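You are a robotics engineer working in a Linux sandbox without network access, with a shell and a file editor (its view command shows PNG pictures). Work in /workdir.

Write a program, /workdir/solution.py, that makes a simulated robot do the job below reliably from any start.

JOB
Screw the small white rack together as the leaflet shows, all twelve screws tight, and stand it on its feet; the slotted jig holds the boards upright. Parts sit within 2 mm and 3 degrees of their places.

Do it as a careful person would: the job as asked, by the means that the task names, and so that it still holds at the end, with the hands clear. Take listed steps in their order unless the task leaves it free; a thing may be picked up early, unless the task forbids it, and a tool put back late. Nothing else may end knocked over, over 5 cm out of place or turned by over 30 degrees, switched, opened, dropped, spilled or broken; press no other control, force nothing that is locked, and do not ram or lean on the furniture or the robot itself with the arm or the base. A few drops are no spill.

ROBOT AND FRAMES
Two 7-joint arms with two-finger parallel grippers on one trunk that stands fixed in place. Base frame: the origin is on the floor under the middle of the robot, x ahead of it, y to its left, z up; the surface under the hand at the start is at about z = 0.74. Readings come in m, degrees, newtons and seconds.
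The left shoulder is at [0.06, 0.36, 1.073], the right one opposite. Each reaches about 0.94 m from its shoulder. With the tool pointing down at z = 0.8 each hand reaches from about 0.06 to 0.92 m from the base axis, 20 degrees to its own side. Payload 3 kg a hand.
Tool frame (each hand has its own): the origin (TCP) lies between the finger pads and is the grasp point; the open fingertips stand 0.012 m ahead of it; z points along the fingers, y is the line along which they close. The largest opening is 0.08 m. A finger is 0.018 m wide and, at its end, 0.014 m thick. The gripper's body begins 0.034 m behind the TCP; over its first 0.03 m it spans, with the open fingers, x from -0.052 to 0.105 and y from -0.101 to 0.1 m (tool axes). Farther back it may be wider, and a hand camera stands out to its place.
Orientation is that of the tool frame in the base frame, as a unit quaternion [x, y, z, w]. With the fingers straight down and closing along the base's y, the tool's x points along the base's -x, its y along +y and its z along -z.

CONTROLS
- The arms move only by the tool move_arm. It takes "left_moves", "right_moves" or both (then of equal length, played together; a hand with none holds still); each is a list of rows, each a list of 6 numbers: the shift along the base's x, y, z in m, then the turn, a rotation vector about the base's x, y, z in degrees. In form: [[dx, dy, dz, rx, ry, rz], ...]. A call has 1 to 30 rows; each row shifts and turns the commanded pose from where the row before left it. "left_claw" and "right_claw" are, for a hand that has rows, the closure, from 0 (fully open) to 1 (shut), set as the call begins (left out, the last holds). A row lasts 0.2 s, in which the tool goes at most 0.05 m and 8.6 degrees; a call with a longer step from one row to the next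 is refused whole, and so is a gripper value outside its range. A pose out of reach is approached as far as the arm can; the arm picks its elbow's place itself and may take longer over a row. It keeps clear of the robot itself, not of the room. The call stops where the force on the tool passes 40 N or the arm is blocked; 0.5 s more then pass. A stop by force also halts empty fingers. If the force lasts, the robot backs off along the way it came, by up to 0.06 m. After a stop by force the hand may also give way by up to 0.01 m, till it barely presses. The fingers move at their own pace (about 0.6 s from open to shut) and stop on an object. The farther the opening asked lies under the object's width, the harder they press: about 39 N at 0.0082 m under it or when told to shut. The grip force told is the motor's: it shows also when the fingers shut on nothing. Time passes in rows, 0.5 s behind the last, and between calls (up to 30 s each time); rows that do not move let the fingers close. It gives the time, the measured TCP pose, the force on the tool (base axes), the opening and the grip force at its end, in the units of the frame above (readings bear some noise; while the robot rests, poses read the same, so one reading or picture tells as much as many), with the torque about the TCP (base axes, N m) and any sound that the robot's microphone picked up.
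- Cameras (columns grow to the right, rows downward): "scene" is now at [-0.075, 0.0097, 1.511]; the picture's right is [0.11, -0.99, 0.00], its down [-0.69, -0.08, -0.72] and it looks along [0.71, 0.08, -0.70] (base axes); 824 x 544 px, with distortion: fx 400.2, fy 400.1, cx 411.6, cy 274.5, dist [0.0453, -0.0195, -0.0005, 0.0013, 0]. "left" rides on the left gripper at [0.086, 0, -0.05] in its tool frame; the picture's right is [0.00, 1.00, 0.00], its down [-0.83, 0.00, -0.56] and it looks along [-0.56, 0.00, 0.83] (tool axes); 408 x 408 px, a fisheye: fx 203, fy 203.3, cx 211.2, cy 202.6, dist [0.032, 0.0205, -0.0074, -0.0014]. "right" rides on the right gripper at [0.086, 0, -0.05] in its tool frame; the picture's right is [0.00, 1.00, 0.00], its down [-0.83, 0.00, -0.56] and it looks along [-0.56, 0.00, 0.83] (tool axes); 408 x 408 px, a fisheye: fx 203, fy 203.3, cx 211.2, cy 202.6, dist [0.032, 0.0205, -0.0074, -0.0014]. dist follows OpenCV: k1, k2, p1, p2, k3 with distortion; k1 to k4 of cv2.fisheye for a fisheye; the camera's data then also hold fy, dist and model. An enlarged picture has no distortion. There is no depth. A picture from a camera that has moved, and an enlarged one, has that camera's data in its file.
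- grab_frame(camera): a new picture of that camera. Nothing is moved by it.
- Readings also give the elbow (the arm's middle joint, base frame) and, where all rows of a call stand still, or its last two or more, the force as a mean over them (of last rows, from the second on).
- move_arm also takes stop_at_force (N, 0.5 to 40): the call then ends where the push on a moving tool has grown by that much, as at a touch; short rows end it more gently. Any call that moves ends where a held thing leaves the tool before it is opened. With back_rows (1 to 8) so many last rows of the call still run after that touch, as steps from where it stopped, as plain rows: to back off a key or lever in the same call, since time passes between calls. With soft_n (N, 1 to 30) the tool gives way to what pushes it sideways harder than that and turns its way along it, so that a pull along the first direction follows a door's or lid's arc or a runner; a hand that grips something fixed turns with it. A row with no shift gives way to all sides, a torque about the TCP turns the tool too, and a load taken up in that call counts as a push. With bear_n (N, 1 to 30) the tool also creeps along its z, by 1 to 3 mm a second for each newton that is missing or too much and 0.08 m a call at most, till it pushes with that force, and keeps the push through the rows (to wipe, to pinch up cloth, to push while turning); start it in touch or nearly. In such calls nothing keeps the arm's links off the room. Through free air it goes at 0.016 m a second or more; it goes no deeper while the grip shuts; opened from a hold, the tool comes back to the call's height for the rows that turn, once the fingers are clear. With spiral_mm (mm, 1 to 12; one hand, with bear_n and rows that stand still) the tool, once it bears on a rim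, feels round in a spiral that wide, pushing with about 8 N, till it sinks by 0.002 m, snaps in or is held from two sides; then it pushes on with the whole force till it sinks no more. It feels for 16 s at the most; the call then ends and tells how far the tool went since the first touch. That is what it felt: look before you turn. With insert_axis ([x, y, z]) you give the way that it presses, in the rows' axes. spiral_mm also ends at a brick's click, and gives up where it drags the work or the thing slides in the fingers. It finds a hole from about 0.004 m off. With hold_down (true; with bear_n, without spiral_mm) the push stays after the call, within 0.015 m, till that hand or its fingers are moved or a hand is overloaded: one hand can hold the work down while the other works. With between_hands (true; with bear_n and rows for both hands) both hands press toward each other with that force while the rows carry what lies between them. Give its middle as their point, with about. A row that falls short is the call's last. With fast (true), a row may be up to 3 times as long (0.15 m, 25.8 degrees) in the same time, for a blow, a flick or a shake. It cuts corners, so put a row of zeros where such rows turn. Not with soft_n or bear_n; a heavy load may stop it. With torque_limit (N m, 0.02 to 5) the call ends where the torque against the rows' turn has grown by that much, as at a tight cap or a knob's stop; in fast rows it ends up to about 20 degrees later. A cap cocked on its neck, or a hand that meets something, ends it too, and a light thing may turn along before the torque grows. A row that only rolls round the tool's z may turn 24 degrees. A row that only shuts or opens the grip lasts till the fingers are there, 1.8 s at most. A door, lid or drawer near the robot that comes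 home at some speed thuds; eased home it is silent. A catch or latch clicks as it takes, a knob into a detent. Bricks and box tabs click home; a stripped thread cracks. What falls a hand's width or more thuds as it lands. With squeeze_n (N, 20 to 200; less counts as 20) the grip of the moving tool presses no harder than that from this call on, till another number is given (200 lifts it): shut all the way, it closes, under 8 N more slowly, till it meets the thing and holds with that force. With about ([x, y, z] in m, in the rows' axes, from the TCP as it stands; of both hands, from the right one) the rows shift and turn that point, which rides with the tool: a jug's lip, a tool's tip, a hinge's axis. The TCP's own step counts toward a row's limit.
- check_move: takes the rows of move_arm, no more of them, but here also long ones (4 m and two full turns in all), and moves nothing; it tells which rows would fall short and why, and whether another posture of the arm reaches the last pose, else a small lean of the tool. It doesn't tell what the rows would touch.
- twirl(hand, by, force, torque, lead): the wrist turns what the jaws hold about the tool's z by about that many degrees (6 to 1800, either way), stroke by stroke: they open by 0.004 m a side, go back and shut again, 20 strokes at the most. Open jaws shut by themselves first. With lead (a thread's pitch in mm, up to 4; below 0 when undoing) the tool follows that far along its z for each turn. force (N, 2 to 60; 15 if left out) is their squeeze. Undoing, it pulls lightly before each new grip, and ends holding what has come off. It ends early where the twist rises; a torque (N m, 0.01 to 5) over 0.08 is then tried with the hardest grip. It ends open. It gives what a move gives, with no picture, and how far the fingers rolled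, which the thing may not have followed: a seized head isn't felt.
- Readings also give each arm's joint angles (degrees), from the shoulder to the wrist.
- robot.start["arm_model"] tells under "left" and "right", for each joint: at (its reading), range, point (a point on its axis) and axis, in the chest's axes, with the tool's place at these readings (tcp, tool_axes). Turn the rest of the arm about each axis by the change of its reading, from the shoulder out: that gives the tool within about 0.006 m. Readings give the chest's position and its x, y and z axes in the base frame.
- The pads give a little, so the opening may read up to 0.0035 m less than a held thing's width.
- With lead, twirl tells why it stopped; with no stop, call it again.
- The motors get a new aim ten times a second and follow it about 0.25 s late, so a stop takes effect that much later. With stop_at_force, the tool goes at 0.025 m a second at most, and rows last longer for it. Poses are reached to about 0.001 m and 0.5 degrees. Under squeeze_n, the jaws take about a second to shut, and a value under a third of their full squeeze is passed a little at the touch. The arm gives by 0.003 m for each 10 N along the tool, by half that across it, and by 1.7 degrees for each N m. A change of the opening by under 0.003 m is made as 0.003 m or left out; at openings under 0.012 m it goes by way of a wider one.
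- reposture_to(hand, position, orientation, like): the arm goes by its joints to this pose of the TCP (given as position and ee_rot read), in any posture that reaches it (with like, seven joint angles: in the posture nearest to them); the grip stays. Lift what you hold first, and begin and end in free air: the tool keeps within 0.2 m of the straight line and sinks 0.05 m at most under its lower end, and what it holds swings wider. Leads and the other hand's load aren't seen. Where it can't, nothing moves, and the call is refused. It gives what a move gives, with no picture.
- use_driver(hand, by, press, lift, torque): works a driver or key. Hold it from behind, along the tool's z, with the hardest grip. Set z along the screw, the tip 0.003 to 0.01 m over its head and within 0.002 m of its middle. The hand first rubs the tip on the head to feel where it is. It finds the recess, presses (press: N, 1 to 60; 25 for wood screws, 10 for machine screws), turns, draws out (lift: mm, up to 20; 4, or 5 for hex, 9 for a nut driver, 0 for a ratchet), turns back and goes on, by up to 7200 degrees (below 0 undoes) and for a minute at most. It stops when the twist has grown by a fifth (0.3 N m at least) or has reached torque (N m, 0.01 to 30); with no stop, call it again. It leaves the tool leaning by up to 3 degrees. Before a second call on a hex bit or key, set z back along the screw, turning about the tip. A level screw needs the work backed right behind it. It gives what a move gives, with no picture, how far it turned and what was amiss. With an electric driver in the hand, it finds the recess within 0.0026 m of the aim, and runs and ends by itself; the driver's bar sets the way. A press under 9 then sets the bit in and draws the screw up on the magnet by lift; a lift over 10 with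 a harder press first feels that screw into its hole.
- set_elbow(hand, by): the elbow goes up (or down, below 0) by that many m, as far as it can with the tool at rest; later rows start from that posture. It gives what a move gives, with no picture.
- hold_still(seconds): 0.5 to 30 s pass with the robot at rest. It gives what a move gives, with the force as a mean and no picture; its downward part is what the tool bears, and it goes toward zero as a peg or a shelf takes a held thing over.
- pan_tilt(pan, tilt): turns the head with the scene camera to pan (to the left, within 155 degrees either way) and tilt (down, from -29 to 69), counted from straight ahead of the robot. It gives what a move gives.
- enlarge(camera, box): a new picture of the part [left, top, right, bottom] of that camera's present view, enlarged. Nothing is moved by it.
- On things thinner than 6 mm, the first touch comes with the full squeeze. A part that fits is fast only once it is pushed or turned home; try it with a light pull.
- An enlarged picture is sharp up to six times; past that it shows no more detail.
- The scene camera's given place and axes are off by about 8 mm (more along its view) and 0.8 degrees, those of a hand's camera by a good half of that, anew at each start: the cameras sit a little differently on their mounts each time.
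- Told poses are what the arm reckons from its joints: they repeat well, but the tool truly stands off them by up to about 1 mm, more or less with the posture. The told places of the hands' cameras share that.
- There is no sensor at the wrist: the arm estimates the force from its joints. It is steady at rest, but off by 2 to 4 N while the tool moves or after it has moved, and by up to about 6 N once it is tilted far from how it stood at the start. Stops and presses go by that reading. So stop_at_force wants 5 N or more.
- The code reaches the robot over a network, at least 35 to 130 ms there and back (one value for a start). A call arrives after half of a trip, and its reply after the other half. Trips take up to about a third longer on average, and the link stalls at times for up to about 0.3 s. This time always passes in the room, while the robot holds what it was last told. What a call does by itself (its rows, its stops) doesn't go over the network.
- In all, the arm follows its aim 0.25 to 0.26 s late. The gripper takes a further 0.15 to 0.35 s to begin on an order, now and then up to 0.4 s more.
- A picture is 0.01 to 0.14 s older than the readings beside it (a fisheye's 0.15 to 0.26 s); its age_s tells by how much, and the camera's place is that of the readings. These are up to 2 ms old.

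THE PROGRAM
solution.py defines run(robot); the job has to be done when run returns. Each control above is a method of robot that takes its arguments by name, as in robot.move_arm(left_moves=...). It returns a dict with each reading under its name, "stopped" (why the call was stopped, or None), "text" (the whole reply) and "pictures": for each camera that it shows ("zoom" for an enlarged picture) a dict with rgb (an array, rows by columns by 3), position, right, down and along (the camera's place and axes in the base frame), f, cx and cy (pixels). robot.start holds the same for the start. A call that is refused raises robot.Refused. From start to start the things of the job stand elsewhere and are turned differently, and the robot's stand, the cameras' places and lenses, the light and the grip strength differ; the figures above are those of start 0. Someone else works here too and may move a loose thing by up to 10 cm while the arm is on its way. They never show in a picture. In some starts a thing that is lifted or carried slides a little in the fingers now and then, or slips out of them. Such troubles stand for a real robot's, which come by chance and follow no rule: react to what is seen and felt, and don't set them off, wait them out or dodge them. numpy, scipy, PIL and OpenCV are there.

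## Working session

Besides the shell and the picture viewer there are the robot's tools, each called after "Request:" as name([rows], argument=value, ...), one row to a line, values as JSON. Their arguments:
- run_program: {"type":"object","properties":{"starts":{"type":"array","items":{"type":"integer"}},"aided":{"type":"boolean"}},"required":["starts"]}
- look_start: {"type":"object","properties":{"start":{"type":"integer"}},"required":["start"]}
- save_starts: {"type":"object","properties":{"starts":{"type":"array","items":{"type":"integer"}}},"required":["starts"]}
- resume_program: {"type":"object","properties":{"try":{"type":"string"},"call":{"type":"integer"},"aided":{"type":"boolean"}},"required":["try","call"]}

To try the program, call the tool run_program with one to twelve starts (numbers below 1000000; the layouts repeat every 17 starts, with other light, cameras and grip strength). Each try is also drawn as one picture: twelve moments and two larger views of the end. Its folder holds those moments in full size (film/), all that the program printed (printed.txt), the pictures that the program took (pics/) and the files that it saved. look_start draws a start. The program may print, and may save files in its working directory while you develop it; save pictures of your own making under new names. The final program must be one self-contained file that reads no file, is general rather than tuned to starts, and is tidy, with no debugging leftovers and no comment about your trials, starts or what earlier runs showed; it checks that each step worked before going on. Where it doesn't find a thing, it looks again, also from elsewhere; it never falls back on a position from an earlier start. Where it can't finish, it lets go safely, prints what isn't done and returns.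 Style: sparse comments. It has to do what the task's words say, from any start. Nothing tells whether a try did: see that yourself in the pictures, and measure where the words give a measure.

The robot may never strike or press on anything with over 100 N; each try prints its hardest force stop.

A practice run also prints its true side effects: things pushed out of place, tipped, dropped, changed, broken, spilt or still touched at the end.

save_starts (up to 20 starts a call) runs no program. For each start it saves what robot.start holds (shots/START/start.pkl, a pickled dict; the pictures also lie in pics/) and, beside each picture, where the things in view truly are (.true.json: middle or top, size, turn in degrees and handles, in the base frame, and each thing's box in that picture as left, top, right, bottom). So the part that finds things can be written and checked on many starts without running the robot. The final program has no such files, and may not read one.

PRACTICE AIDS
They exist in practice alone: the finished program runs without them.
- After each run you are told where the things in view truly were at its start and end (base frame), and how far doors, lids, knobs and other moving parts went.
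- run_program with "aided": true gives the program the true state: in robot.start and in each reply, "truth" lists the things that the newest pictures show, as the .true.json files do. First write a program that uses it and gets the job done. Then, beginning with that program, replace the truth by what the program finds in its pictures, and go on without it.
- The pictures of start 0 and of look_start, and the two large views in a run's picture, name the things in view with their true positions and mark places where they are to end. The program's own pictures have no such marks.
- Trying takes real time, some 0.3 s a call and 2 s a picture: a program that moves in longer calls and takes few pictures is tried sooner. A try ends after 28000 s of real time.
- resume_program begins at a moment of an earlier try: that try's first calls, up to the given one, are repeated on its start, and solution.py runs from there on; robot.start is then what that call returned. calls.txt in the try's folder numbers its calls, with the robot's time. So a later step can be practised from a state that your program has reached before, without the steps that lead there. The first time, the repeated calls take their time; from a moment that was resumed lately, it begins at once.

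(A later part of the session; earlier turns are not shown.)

Request:
run_program(starts=[175,176,177,178,179,180,181,182,183,184,185,186])

```text
start 175: the program ran to its end; ended at 1962 s after 1442 calls; force stops 0; side effects: none; picture: runs/071_start175/film.png
truly, at the start (base frame, m): small ladder frame middle [0.695, 0.05, 0.747], turned -90.0 degrees; small shelf board middle [0.782, 0.514, 0.795], turned -2.0 degrees; small shelf board middle [0.78, 0.464, 0.795], turned -2.0 degrees; small shelf board middle [0.778, 0.414, 0.795], turned -2.0 degrees; small ladder frame middle [0.774, 0.307, 0.765], turned -2.0 degrees; black screw middle [0.782, -0.366, 0.743], turned -18.0 degrees; black screw middle [0.685, -0.359, 0.743], turned -149.0 degrees; electric cross screwdriver middle [0.872, -0.206, 0.901], turned -90.0 degrees; cross screwdriver middle [0.874, -0.295, 0.843], turned -90.0 degrees; screw holder middle [0.78, -0.25, 0.775], turned -90.0 degrees; way bar (green end pushed in: it drives in; red: o middle [0.867, -0.206, 0.85], slid to 0.005 (shut -0.005, open 0.005); shelf board insert middle [0.777, 0.389, 0.755], turned -92.0 degrees
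truly, at the end (base frame, m): small ladder frame middle [0.675, -0.042, 0.895], turned 91.0 degrees; small shelf board middle [0.674, 0.05, 0.975], turned 90.0 degrees; small shelf board middle [0.674, 0.05, 0.875], turned 90.0 degrees; small shelf board middle [0.674, 0.05, 0.775], turned 90.0 degrees; small ladder frame middle [0.674, 0.142, 0.895], turned 57.0 degrees; desk fan middle [0.35, -0.815, 1.149], turned -180.0 degrees
truly, parts that move: way bar (green end pushed in: it drives in; red: o slides from -5 (shut) to 5 (open) mm: 5 at the start, 5 to 5 on the way, 5 at the end; electric cross screwdriver shaft turns from 0 (shut) to 360 (open) degrees: -0.1 at the start, -33518.4 to -0.1 on the way, -33518.4 at the end
718 s: the screw has rolled; trying again
1784 s: the hole is not where it was; trying again
The rack is screwed together and stands on its feet.

start 176: the program ran to its end; ended at 2134 s after 1524 calls; force stops 1, the hardest at 40 N; side effects: none; picture: runs/071_start176/film.png
truly, at the start (base frame, m): small ladder frame middle [0.672, 0.048, 0.747], turned -90.0 degrees; small shelf board middle [0.767, 0.519, 0.795], turned 4.0 degrees; small shelf board middle [0.771, 0.47, 0.795], turned 4.0 degrees; small shelf board middle [0.774, 0.42, 0.795], turned 4.0 degrees; small ladder frame middle [0.781, 0.313, 0.765], turned 4.0 degrees; cross screwdriver middle [0.874, -0.295, 0.843], turned -90.0 degrees; electric cross screwdriver middle [0.872, -0.206, 0.901], turned -90.0 degrees; screw holder middle [0.78, -0.25, 0.775], turned -90.0 degrees; way bar (green end pushed in: it drives in; red: o middle [0.867, -0.206, 0.85], slid to 0.005 (shut -0.005, open 0.005)
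truly, at the end (base frame, m): small ladder frame middle [0.673, -0.04, 0.895], turned 91.0 degrees; small shelf board middle [0.673, 0.052, 0.975], turned 90.0 degrees; small shelf board middle [0.673, 0.052, 0.875], turned 90.0 degrees; small shelf board middle [0.673, 0.052, 0.775], turned 90.0 degrees; small ladder frame middle [0.673, 0.144, 0.895], turned 79.0 degrees; desk fan middle [0.35, -0.815, 1.149], turned -180.0 degrees
truly, parts that move: way bar (green end pushed in: it drives in; red: o slides from -5 (shut) to 5 (open) mm: 5 at the start, 5 to 5 on the way, 5 at the end; electric cross screwdriver shaft turns from 0 (shut) to 360 (open) degrees: -0.1 at the start, -45267.3 to -0.1 on the way, -45267.3 at the end
39 s: nothing was felt where the frame was seen; trying again
199 s: there is no room for the screw on the holder; trying again
391 s: the fingers missed the screw; trying again
656 s: the screw has rolled; trying again
1030 s: the screw has rolled; trying again
1108 s: the screw does not go home; trying again
1764 s: the screw does not go home; trying again
The rack is screwed together and stands on its feet.

start 177: the program ran to its end; ended at 2316 s after 1721 calls; force stops 0; side effects: none; picture: runs/071_start177/film.png
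truly, at the start (base frame, m): small ladder frame middle [0.722, 0.014, 0.747], turned 79.0 degrees; small shelf board middle [0.842, 0.465, 0.795], turned -2.0 degrees; small shelf board middle [0.84, 0.415, 0.795], turned -2.0 degrees; small shelf board middle [0.838, 0.365, 0.795], turned -2.0 degrees; small ladder frame middle [0.876, 0.261, 0.765], turned -177.0 degrees; shelf board insert middle [0.838, 0.34, 0.755], turned -92.0 degrees
truly, at the end (base frame, m): small ladder frame middle [0.679, 0.02, 0.747], turned -110.0 degrees; small shelf board middle [0.652, -0.055, 0.839], turned 65.0 degrees; small shelf board middle [0.686, 0.039, 0.839], turned 69.0 degrees; small shelf board middle [0.72, 0.133, 0.839], turned 70.0 degrees; small ladder frame middle [0.679, 0.02, 0.931], turned -110.0 degrees; black screw middle [0.626, -0.047, 0.936], turned -20.0 degrees; black screw middle [0.66, 0.048, 0.936], turned -50.0 degrees; desk fan speed dial middle [0.4, -0.795, 0.997], turned to 0.0 degrees (shut 0.0, open 120.0); desk fan middle [0.4, -0.865, 1.149], turned -180.0 degrees
truly, parts that move: desk fan speed dial turns from 0 (shut) to 120 (open) degrees: 0 at the start, 0 to 0 on the way, 0 at the end; way bar (green end pushed in: it drives in; red: o slides from -5 (shut) to 5 (open) mm: 5 at the start, 5 to 5 on the way, 5 at the end; electric cross screwdriver shaft turns from 0 (shut) to 360 (open) degrees: -0.1 at the start, -31239.1 to -0.1 on the way, -31239.1 at the end
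961 s: the screw does not go home; trying again
1103 s: the right arm fell short by 12 mm, 1 degrees; trying again
1124 s: the right arm fell short by 12 mm, 1 degrees; trying again
1145 s: the right arm fell short by 13 mm, 1 degrees; trying again
1177 s: the right arm fell short by 13 mm, 1 degrees; trying again
1198 s: the right arm fell short by 13 mm, 1 degrees; trying again
1219 s: the right arm fell short by 12 mm, 1 degrees; trying again
1674 s: the fingers missed the screw; trying again
2138 s: the right arm fell short by 12 mm, 1 degrees; trying again
2160 s: the right arm fell short by 12 mm, 1 degrees; trying again
2183 s: the right arm fell short by 14 mm, 2 degrees; trying again
2204 s: the right arm fell short by 13 mm, 1 degrees; trying again
2229 s: the right arm fell short by 13 mm, 1 degrees; trying again
2252 s: the right arm fell short by 14 mm, 1 degrees; trying again
2276 s: the right arm fell short by 14 mm, 1 degrees; trying again
Stopped: the right arm fell short by 13 mm, 1 degrees. Not done: screw that down; stand the rack on its feet; put the screw holder back; see that the rack stands

start 178: the program ran to its end; ended at 2037 s after 1418 calls; force stops 1, the hardest at 40 N; side effects: none; picture: runs/071_start178/film.png
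truly, at the start (base frame, m): small ladder frame middle [0.637, -0.01, 0.747], turned 86.0 degrees; small shelf board middle [0.735, 0.438, 0.795], turned -1.0 degrees; small shelf board middle [0.734, 0.388, 0.795], turned -1.0 degrees; small shelf board middle [0.733, 0.338, 0.795], turned -1.0 degrees; small ladder frame middle [0.731, 0.231, 0.765], turned -1.0 degrees; black screw middle [0.557, -0.261, 0.743], turned 163.0 degrees; black screw middle [0.61, -0.189, 0.743], turned 159.0 degrees; black screw middle [0.586, -0.408, 0.743], turned 67.0 degrees; slotted jig middle [0.804, 0.009, 0.76], turned -86.0 degrees; screw holder middle [0.73, -0.3, 0.775], turned -90.0 degrees; cross screwdriver middle [0.824, -0.345, 0.843], turned -90.0 degrees; electric cross screwdriver middle [0.822, -0.256, 0.901], turned -90.0 degrees; way bar (green end pushed in: it drives in; red: o middle [0.817, -0.256, 0.85], slid to 0.005 (shut -0.005, open 0.005); electric cross screwdriver shaft middle [0.823, -0.255, 0.797], turned to -0.1 degrees (shut 0.0, open 360.0); shelf board insert middle [0.732, 0.313, 0.755], turned -91.0 degrees; desk fan speed dial middle [0.3, -0.795, 0.997], turned to 0.0 degrees (shut 0.0, open 120.0)
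truly, at the end (base frame, m): small ladder frame middle [0.621, -0.102, 0.895], turned 91.0 degrees; small shelf board middle [0.621, -0.01, 0.975], turned 90.0 degrees; small shelf board middle [0.621, -0.01, 0.875], turned 90.0 degrees; small shelf board middle [0.621, -0.01, 0.775], turned 90.0 degrees; small ladder frame middle [0.621, 0.082, 0.895], turned 41.0 degrees; black screw middle [0.593, -0.094, 0.975], turned -1.0 degrees; black screw middle [0.593, 0.074, 0.975], turned 2.0 degrees; black screw middle [0.593, -0.094, 0.775], turned -180.0 degrees; black screw middle [0.649, -0.094, 0.975], turned -180.0 degrees; desk fan speed dial middle [0.3, -0.795, 0.997], turned to 0.0 degrees (shut 0.0, open 120.0); desk fan middle [0.3, -0.865, 1.149], turned -180.0 degrees
truly, parts that move: way bar (green end pushed in: it drives in; red: o slides from -5 (shut) to 5 (open) mm: 5 at the start, 5 to 5 on the way, 5 at the end; electric cross screwdriver shaft turns from 0 (shut) to 360 (open) degrees: -0.1 at the start, -35182.4 to -0.1 on the way, -35182.4 at the end; desk fan speed dial turns from 0 (shut) to 120 (open) degrees: 0 at the start, 0 to 0 on the way, 0 at the end
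700 s: the first frame slipped from the left hand; trying again
718 s: the first frame slipped from the left hand; trying again
1066 s: the bit does not find the recess; trying again
1639 s: the screw has rolled; trying again
1681 s: the screw has rolled; trying again
The rack is screwed together and stands on its feet.

start 179: the program ran to its end; ended at 2215 s after 1564 calls; force stops 0; side effects: none; picture: runs/071_start179/film.png
truly, at the start (base frame, m): small ladder frame middle [0.664, 0.064, 0.747], turned 93.0 degrees; small shelf board middle [0.79, 0.51, 0.795], turned 0.0 degrees; small shelf board middle [0.79, 0.46, 0.795], turned 0.0 degrees; small shelf board middle [0.79, 0.41, 0.795], turned 0.0 degrees; small ladder frame middle [0.79, 0.303, 0.765], turned 0.0 degrees; electric cross screwdriver middle [0.872, -0.206, 0.901], turned -90.0 degrees; screw holder middle [0.78, -0.25, 0.775], turned -90.0 degrees; cross screwdriver middle [0.874, -0.295, 0.843], turned -90.0 degrees; way bar (green end pushed in: it drives in; red: o middle [0.867, -0.206, 0.85], slid to 0.005 (shut -0.005, open 0.005)
truly, at the end (base frame, m): small ladder frame middle [0.671, -0.038, 0.895], turned 91.0 degrees; small shelf board middle [0.672, 0.054, 0.975], turned 89.0 degrees; small shelf board middle [0.672, 0.053, 0.875], turned 89.0 degrees; small shelf board middle [0.672, 0.053, 0.775], turned 89.0 degrees; small ladder frame middle [0.673, 0.145, 0.895], turned 53.0 degrees; desk fan speed dial middle [0.35, -0.745, 0.997], turned to 0.0 degrees (shut 0.0, open 120.0); desk fan middle [0.35, -0.815, 1.149], turned -180.0 degrees
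truly, parts that move: way bar (green end pushed in: it drives in; red: o slides from -5 (shut) to 5 (open) mm: 5 at the start, 5 to 5 on the way, 5 at the end; desk fan speed dial turns from 0 (shut) to 120 (open) degrees: 0 at the start, 0 to 0 on the way, 0 at the end; electric cross screwdriver shaft turns from 0 (shut) to 360 (open) degrees: -0.1 at the start, -34848.4 to -0.1 on the way, -34848.4 at the end
386 s: the screw has rolled; trying again
391 s: the screw has rolled; trying again
407 s: the fingers missed the screw; trying again
942 s: stopped in row 11 (right hand): the arm was blocked (forearm on something outside); the commanded pose is now the measured one; trying again
1002 s: the screw has rolled; trying again
1094 s: the screw has rolled; trying again
1590 s: stopped in row 11 (right hand): the arm was blocked; the commanded pose is now the measured one; trying again
1758 s: the screw slipped from the right hand; trying again
The rack is screwed together and stands on its feet.

start 180: the program ran to its end; ended at 1764 s after 1316 calls; force stops 0; side effects: none; picture: runs/071_start180/film.png
truly, at the start (base frame, m): small ladder frame middle [0.645, 0.0, 0.747], turned -90.0 degrees; small shelf board middle [0.712, 0.47, 0.795], turned 0.0 degrees; small shelf board middle [0.712, 0.42, 0.795], turned 0.0 degrees; small shelf board middle [0.712, 0.37, 0.795], turned 0.0 degrees; small ladder frame middle [0.713, 0.263, 0.765], turned 0.0 degrees; black screw middle [0.589, -0.195, 0.743], turned -160.0 degrees; black screw middle [0.664, -0.181, 0.743], turned -3.0 degrees; black screw middle [0.623, -0.187, 0.743], turned -175.0 degrees; electric cross screwdriver middle [0.822, -0.256, 0.901], turned -90.0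 degrees; cross screwdriver middle [0.824, -0.345, 0.843], turned -90.0 degrees; way bar (green end pushed in: it drives in; red: o middle [0.817, -0.256, 0.85], slid to 0.005 (shut -0.005, open 0.005); screw holder middle [0.73, -0.3, 0.775], turned -90.0 degrees; electric cross screwdriver shaft middle [0.823, -0.255, 0.797], turned to -0.1 degrees (shut 0.0, open 360.0); shelf board insert middle [0.712, 0.345, 0.755], turned -90.0 degrees; slotted jig middle [0.803, -0.024, 0.76], turned -95.0 degrees
truly, at the end (base frame, m): small ladder frame middle [0.621, -0.085, 0.895], turned 90.0 degrees; small shelf board middle [0.621, 0.007, 0.975], turned 90.0 degrees; small shelf board middle [0.621, 0.007, 0.875], turned 90.0 degrees; small shelf board middle [0.621, 0.006, 0.775], turned 90.0 degrees; small ladder frame middle [0.621, 0.099, 0.895], turned 87.0 degrees; black screw middle [0.649, -0.077, 0.975], turned -180.0 degrees; black screw middle [0.593, 0.091, 0.975], turned 180.0 degrees; black screw middle [0.593, -0.078, 0.775], turned -1.0 degrees; desk fan middle [0.3, -0.865, 1.149], turned -180.0 degrees
truly, parts that move: way bar (green end pushed in: it drives in; red: o slides from -5 (shut) to 5 (open) mm: 5 at the start, 5 to 5 on the way, 5 at the end; electric cross screwdriver shaft turns from 0 (shut) to 360 (open) degrees: -0.1 at the start, -32370.4 to -0.1 on the way, -32369.4 at the end
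The rack is screwed together and stands on its feet.

start 181: the program ran to its end; ended at 2327 s after 1680 calls; force stops 0; side effects: none; picture: runs/071_start181/film.png
truly, at the start (base frame, m): small ladder frame middle [0.695, 0.0, 0.747], turned -90.0 degrees; small shelf board middle [0.793, 0.453, 0.795], turned -2.0 degrees; small shelf board middle [0.791, 0.403, 0.795], turned -2.0 degrees; small shelf board middle [0.79, 0.353, 0.795], turned -2.0 degrees; small ladder frame middle [0.752, 0.241, 0.764], turned 10.0 degrees; black screw middle [0.637, -0.194, 0.743], turned -97.0 degrees; shelf board insert middle [0.789, 0.328, 0.755], turned -92.0 degrees; slotted jig middle [0.855, -0.002, 0.76], turned -94.0 degrees; electric cross screwdriver middle [0.872, -0.256, 0.901], turned -90.0 degrees; cross screwdriver middle [0.874, -0.345, 0.843], turned -90.0 degrees; screw holder middle [0.78, -0.3, 0.775], turned -90.0 degrees; way bar (green end pushed in: it drives in; red: o middle [0.867, -0.256, 0.85], slid to 0.005 (shut -0.005, open 0.005)
truly, at the end (base frame, m): small ladder frame middle [0.675, -0.094, 0.895], turned 91.0 degrees; small shelf board middle [0.675, -0.002, 0.975], turned 90.0 degrees; small shelf board middle [0.675, -0.002, 0.875], turned 90.0 degrees; small shelf board middle [0.675, -0.002, 0.775], turned 90.0 degrees; small ladder frame middle [0.675, 0.09, 0.895], turned 49.0 degrees; black screw middle [0.703, -0.086, 0.775], turned -180.0 degrees; desk fan speed dial middle [0.35, -0.795, 0.997], turned to 0.0 degrees (shut 0.0, open 120.0); desk fan middle [0.35, -0.865, 1.149], turned -180.0 degrees
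truly, parts that move: way bar (green end pushed in: it drives in; red: o slides from -5 (shut) to 5 (open) mm: 5 at the start, 5 to 5 on the way, 5 at the end; desk fan speed dial turns from 0 (shut) to 120 (open) degrees: 0 at the start, 0 to 0 on the way, 0 at the end; electric cross screwdriver shaft turns from 0 (shut) to 360 (open) degrees: -0.1 at the start, -33665.8 to -0.1 on the way, -33665.8 at the end
224 s: the fingers missed the screw; trying again
300 s: the screw has rolled; trying again
885 s: the screw has rolled; trying again
922 s: the screw has rolled; trying again
1220 s: the rack does not come down on the table; trying again
1282 s: the screw has rolled; trying again
1450 s: the screw has rolled; trying again
1618 s: the fingers missed the screw; trying again
1658 s: the screw is not where it was; trying again
1770 s: the screw has rolled; trying again
1774 s: the screw is not where it was; trying again
1888 s: the fingers missed the screw; trying again
1946 s: the fingers missed the screw; trying again
The rack is screwed together and stands on its feet.

start 182: the program ran to its end; ended at 1867 s after 1378 calls; force stops 0; side effects: none; picture: runs/071_start182/film.png
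truly, at the start (base frame, m): small ladder frame middle [0.645, 0.0, 0.747], turned -90.0 degrees; small shelf board middle [0.734, 0.46, 0.795], turned -5.0 degrees; small shelf board middle [0.73, 0.41, 0.795], turned -5.0 degrees; small shelf board middle [0.726, 0.36, 0.795], turned -5.0 degrees; small ladder frame middle [0.756, 0.26, 0.765], turned 173.0 degrees; black screw middle [0.614, -0.233, 0.763], turned -89.0 degrees; black screw middle [0.641, -0.189, 0.743], turned -16.0 degrees; black screw middle [0.745, -0.377, 0.751], turned -8.0 degrees; shelf board insert middle [0.723, 0.335, 0.755], turned -95.0 degrees; slotted jig middle [0.795, -0.003, 0.76], turned -93.0 degrees; electric cross screwdriver middle [0.822, -0.256, 0.901], turned -90.0 degrees; screw holder middle [0.73, -0.3, 0.775], turned -90.0 degrees; cross screwdriver middle [0.824, -0.345, 0.843], turned -90.0 degrees
truly, at the end (base frame, m): small ladder frame middle [0.625, -0.097, 0.895], turned 92.0 degrees; small shelf board middle [0.625, -0.005, 0.975], turned 90.0 degrees; small shelf board middle [0.625, -0.005, 0.875], turned 90.0 degrees; small shelf board middle [0.625, -0.005, 0.775], turned 90.0 degrees; small ladder frame middle [0.625, 0.087, 0.895], turned 19.0 degrees; black screw middle [0.597, -0.089, 0.775], turned -180.0 degrees; black screw middle [0.597, -0.089, 0.975], turned -180.0 degrees; black screw middle [0.597, 0.079, 0.775], turned 0.0 degrees; desk fan middle [0.3, -0.865, 1.149], turned -180.0 degrees
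truly, parts that move: way bar (green end pushed in: it drives in; red: o slides from -5 (shut) to 5 (open) mm: 5 at the start, 5 to 5 on the way, 5 at the end; electric cross screwdriver shaft turns from 0 (shut) to 360 (open) degrees: -0.1 at the start, -33089.7 to -0.1 on the way, -33089.7 at the end
288 s: the screw has rolled; trying again
1481 s: the screw has rolled; trying again
1495 s: the fingers missed the screw; trying again
1683 s: the hole is not where it was; trying again
The rack is screwed together and stands on its feet.

start 183: the program ran to its end; ended at 1871 s after 1390 calls; force stops 0; side effects: none; picture: runs/071_start183/film.png
truly, at the start (base frame, m): small ladder frame middle [0.695, 0.0, 0.747], turned -90.0 degrees; small shelf board middle [0.793, 0.463, 0.795], turned -1.0 degrees; small shelf board middle [0.792, 0.413, 0.795], turned -1.0 degrees; small shelf board middle [0.79, 0.363, 0.795], turned -1.0 degrees; small ladder frame middle [0.788, 0.256, 0.765], turned -1.0 degrees; electric cross screwdriver middle [0.872, -0.256, 0.901], turned -90.0 degrees; cross screwdriver middle [0.874, -0.345, 0.843], turned -90.0 degrees; screw holder middle [0.78, -0.3, 0.775], turned -90.0 degrees; way bar (green end pushed in: it drives in; red: o middle [0.867, -0.256, 0.85], slid to 0.005 (shut -0.005, open 0.005); slotted jig middle [0.847, 0.024, 0.76], turned -88.0 degrees; shelf board insert middle [0.79, 0.338, 0.755], turned -91.0 degrees
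truly, at the end (base frame, m): small ladder frame middle [0.672, -0.089, 0.895], turned 90.0 degrees; small shelf board middle [0.672, 0.003, 0.975], turned 90.0 degrees; small shelf board middle [0.672, 0.003, 0.875], turned 90.0 degrees; small shelf board middle [0.672, 0.003, 0.775], turned 90.0 degrees; small ladder frame middle [0.672, 0.095, 0.895], turned 59.0 degrees; desk fan middle [0.35, -0.865, 1.149], turned -180.0 degrees
truly, parts that move: way bar (green end pushed in: it drives in; red: o slides from -5 (shut) to 5 (open) mm: 5 at the start, 5 to 5 on the way, 5 at the end; electric cross screwdriver shaft turns from 0 (shut) to 360 (open) degrees: -0.1 at the start, -34811.7 to -0.1 on the way, -34811.7 at the end
229 s: the screw has rolled; trying again
484 s: the screw has rolled; trying again
490 s: the screw is not where it was; trying again
614 s: the board slipped from the left hand; trying again
866 s: the screw has rolled; trying again
The rack is screwed together and stands on its feet.

start 184: the program ran to its end; ended at 1812 s after 1379 calls; force stops 0; side effects: none; picture: runs/071_start184/film.png
truly, at the start (base frame, m): small ladder frame middle [0.645, 0.05, 0.747], turned -90.0 degrees; small shelf board middle [0.758, 0.499, 0.795], turned 1.0 degrees; small shelf board middle [0.759, 0.449, 0.795], turned 1.0 degrees; small shelf board middle [0.759, 0.399, 0.795], turned 1.0 degrees; small ladder frame middle [0.726, 0.299, 0.765], turned 177.0 degrees; black screw middle [0.602, -0.369, 0.743], turned 172.0 degrees; cross screwdriver middle [0.824, -0.295, 0.843], turned -90.0 degrees; electric cross screwdriver middle [0.822, -0.206, 0.901], turned -90.0 degrees; way bar (green end pushed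 in: it drives in; red: o middle [0.817, -0.206, 0.85], slid to 0.005 (shut -0.005, open 0.005); screw holder middle [0.73, -0.25, 0.775], turned -90.0 degrees; slotted jig middle [0.789, 0.045, 0.76], turned -88.0 degrees; shelf board insert middle [0.76, 0.374, 0.755], turned -89.0 degrees
truly, at the end (base frame, m): small ladder frame middle [0.625, -0.046, 0.895], turned 92.0 degrees; small shelf board middle [0.626, 0.046, 0.975], turned 90.0 degrees; small shelf board middle [0.626, 0.046, 0.875], turned 90.0 degrees; small shelf board middle [0.626, 0.046, 0.775], turned 90.0 degrees; small ladder frame middle [0.626, 0.138, 0.895], turned 60.0 degrees; desk fan middle [0.3, -0.815, 1.149], turned -180.0 degrees
truly, parts that move: way bar (green end pushed in: it drives in; red: o slides from -5 (shut) to 5 (open) mm: 5 at the start, 5 to 5 on the way, 5 at the end; electric cross screwdriver shaft turns from 0 (shut) to 360 (open) degrees: -0.1 at the start, -37278.1 to -0.1 on the way, -37278.1 at the end
1162 s: the screw slipped from the right hand; trying again
1296 s: the screw has rolled; trying again
1600 s: the bit does not find the recess; trying again
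1698 s: the hole is not where it was; trying again
The rack is screwed together and stands on its feet.

start 185: the program ran to its end; ended at 3239 s after 2135 calls; force stops 2, the hardest at 43 N; side effects: none; picture: runs/071_start185/film.png
truly, at the start (base frame, m): small ladder frame middle [0.645, 0.0, 0.747], turned -90.0 degrees; small shelf board middle [0.718, 0.454, 0.795], turned 2.0 degrees; small shelf board middle [0.72, 0.404, 0.795], turned 2.0 degrees; small shelf board middle [0.722, 0.354, 0.795], turned 2.0 degrees; small ladder frame middle [0.727, 0.247, 0.765], turned 2.0 degrees; black screw middle [0.586, -0.185, 0.743], turned 117.0 degrees; black screw middle [0.625, -0.179, 0.743], turned -170.0 degrees; electric cross screwdriver middle [0.822, -0.256, 0.901], turned -90.0 degrees; cross screwdriver middle [0.824, -0.345, 0.843], turned -90.0 degrees; way bar (green end pushed in: it drives in; red: o middle [0.817, -0.256, 0.85], slid to 0.005 (shut -0.005, open 0.005); screw holder middle [0.73, -0.3, 0.775], turned -90.0 degrees; electric cross screwdriver shaft middle [0.823, -0.255, 0.797], turned to -0.1 degrees (shut 0.0, open 360.0); shelf board insert middle [0.723, 0.329, 0.755], turned -88.0 degrees; slotted jig middle [0.8, -0.028, 0.76], turned -88.0 degrees
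truly, at the end (base frame, m): small ladder frame middle [0.624, -0.097, 0.895], turned 89.0 degrees; small shelf board middle [0.625, -0.004, 0.975], turned 90.0 degrees; small shelf board middle [0.625, -0.005, 0.875], turned 90.0 degrees; small shelf board middle [0.625, -0.005, 0.775], turned 90.0 degrees; small ladder frame middle [0.625, 0.087, 0.895], turned 144.0 degrees; black screw middle [0.652, -0.089, 0.775], turned 180.0 degrees
truly, parts that move: way bar (green end pushed in: it drives in; red: o slides from -5 (shut) to 5 (open) mm: 5 at the start, 5 to 5 on the way, 5 at the end; electric cross screwdriver shaft turns from 0 (shut) to 360 (open) degrees: -0.1 at the start, -39312.1 to -0.1 on the way, -39312.1 at the end
273 s: the screw is not where it was; trying again
811 s: the screw has rolled; trying again
1531 s: the fingers missed the screw; trying again
1948 s: the fingers missed the screw; trying again
The rack is screwed together and stands on its feet.

start 186: the program ran to its end; ended at 1844 s after 1366 calls; force stops 1, the hardest at 40 N; side effects: none; picture: runs/071_start186/film.png
truly, at the start (base frame, m): small ladder frame middle [0.597, -0.078, 0.747], turned -92.0 degrees; small shelf board middle [0.736, 0.413, 0.795], turned -2.0 degrees; small shelf board middle [0.734, 0.363, 0.795], turned -2.0 degrees; small shelf board middle [0.733, 0.313, 0.795], turned -2.0 degrees; small ladder frame middle [0.75, 0.189, 0.765], turned 171.0 degrees; black screw middle [0.591, -0.468, 0.743], turned 136.0 degrees; slotted jig middle [0.782, -0.052, 0.76], turned -93.0 degrees; shelf board insert middle [0.732, 0.288, 0.755], turned -92.0 degrees; screw holder middle [0.73, -0.35, 0.775], turned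 -90.0 degrees; electric cross screwdriver middle [0.822, -0.306, 0.901], turned -90.0 degrees; cross screwdriver middle [0.824, -0.395, 0.843], turned -90.0 degrees; way bar (green end pushed in: it drives in; red: o middle [0.817, -0.306, 0.85], slid to 0.005 (shut -0.005, open 0.005); electric cross screwdriver shaft middle [0.823, -0.305, 0.797], turned to -0.1 degrees (shut 0.0, open 360.0)
truly, at the end (base frame, m): small ladder frame middle [0.622, -0.14, 0.895], turned 90.0 degrees; small shelf board middle [0.623, -0.048, 0.975], turned 90.0 degrees; small shelf board middle [0.622, -0.048, 0.875], turned 90.0 degrees; small shelf board middle [0.622, -0.048, 0.775], turned 90.0 degrees; small ladder frame middle [0.623, 0.044, 0.895], turned 74.0 degrees; black screw middle [0.65, -0.132, 0.975], turned 180.0 degrees; cross screwdriver middle [0.821, -0.394, 0.843], turned -90.0 degrees; electric cross screwdriver middle [0.821, -0.303, 0.901], turned -91.0 degrees
truly, parts that move: way bar (green end pushed in: it drives in; red: o slides from -5 (shut) to 5 (open) mm: 5 at the start, 5 to 5 on the way, 5 at the end; electric cross screwdriver shaft turns from 0 (shut) to 360 (open) degrees: -0.1 at the start, -33159.8 to -0.1 on the way, -33159.8 at the end
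243 s: the screw has rolled; trying again
466 s: the fingers missed the screw; trying again
1724 s: the hole is not where it was; trying again
The rack is screwed together and stands on its feet.
```

```bash
cd /workdir; cat runs/071_start185/printed.txt; echo; cat runs/071_start177/printed.txt | head -5; ls runs/071_start177 runs/071_start177/film; grep -n -i "stop\b\|stopped\|blocked" runs/071_start185/calls.txt | cut -c1-220 | head -5; head -c 1200 runs/071_start177/calls.txt; cat dev/pc.py
```

```text
273 s: the screw is not where it was; trying again
811 s: the screw has rolled; trying again
1531 s: the fingers missed the screw; trying again
1948 s: the fingers missed the screw; trying again
The rack is screwed together and stands on its feet.

961 s: the screw does not go home; trying again
1103 s: the right arm fell short by 12 mm, 1 degrees; trying again
1124 s: the right arm fell short by 12 mm, 1 degrees; trying again
1145 s: the right arm fell short by 13 mm, 1 degrees; trying again
1177 s: the right arm fell short by 13 mm, 1 degrees; trying again
runs/071_start177:
calls.txt
film
film.png
pics
printed.txt
solution.py

runs/071_start177/film:
00_0s.png
01_44s.png
02_93s.png
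03_229s.png
04_354s.png
05_556s.png
06_761s.png
07_938s.png
08_1158s.png
09_1587s.png
10_1961s.png
11_2316s.png
1 1.1 s pan_tilt
2 1.2 s grab_frame
3 4.4 s move_arm
4 6.6 s move_arm
5 6.7 s enlarge
6 6.8 s enlarge
7 9.5 s set_elbow
8 13.2 s move_arm
9 13.2 s enlarge
10 15.7 s move_arm
11 15.8 s enlarge
12 18.2 s move_arm
13 18.3 s enlarge
14 20.7 s move_arm
15 21.9 s move_arm
16 22.0 s enlarge
17 24.4 s move_arm
18 24.5 s enlarge
19 25.4 s set_elbow
20 27.8 s move_arm
21 27.9 s enlarge
22 29.6 s move_arm
23 29.6 s enlarge
24 31.5 s move_arm
25 31.6 s enlarge
26 33.2 s move_arm
27 33.3 s enlarge
28 34.4 s set_elbow
29 36.2 s move_arm
30 37.4 s move_arm
31 39.4 s move_arm
32 39.5 s enlarge
33 40.4 s move_arm
34 44.0 s move_arm
35 44.1 s enlarge
36 44.3 s enlarge
37 49.7 s move_arm
38 49.8 s enlarge
39 51.6 s move_arm
40 51.7 s enlarge
41 54.2 s move_arm
42 54.2 s enlarge
43 55.4 s set_elbow
44 57.8 s move_arm
45 57.9 s enlarge
46 60.5 s move_arm
47 60.6 s enlarge
48 63.0 s move_arm
49 63.1 s enlarge
50 64.7 s move_arm
51 64.8 s enlarge
52 67.4 s move_arm
53 67.5 s enlarge
54 69.1 s move_arm
55 69.2 s enlarge
56 70.3 s set_elbow
57 72.3 s move_arm
58 73.5 s move_arm
59 75.5 s move_arm
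60 75.6 s enlarge
61 76.6 s move_arm
62 79.8 s move_arm
63 79.9 s enlarge
64 80.2 s enlarge
65 80.3 s enlarge
6import sys,glob,os,cv2,numpy as np
def files(run):
    cs=[l.split() for l in open(f'{run}/calls.txt')]
    en=[(int(c[0]),float(c[1])) for c in cs if len(c)>3 and c[3].startswith('enlarge')]
    fs=sorted(glob.glob(f'{run}/pics/*zoom.png'),key=lambda f:int(os.path.basename(f).split('_')[0]))
    return {n:(t,f) for (n,t),f in zip(en,fs)},len(en),len(fs)
if __name__=='__main__':
    F,a,b=files(sys.argv[1]); print(a,b); cols=int(sys.argv[2]); sc=float(sys.argv[3]); ims=[]
    for n in map(int,sys.argv[4:]):
        im=cv2.imread(F[n][1]); im=cv2.resize(im,None,fx=sc,fy=sc,interpolation=cv2.INTER_CUBIC if sc>1 else cv2.INTER_AREA)
        cv2.putText(im,f'{n} {F[n][0]:.0f}s',(3,14),0,.5,(0,255,255),1); ims.append(im)
    H=max(i.shape[0] for i in ims); W=max(i.shape[1] for i in ims); M=np.zeros((-(-len(ims)//cols)*H,cols*W,3),np.uint8)
    for k,i in enumerate(ims): M[k//cols*H:k//cols*H+i.shape[0],k%cols*W:k%cols*W+i.shape[1]]=i
    cv2.imwrite('/tmp/a.png',M)
```

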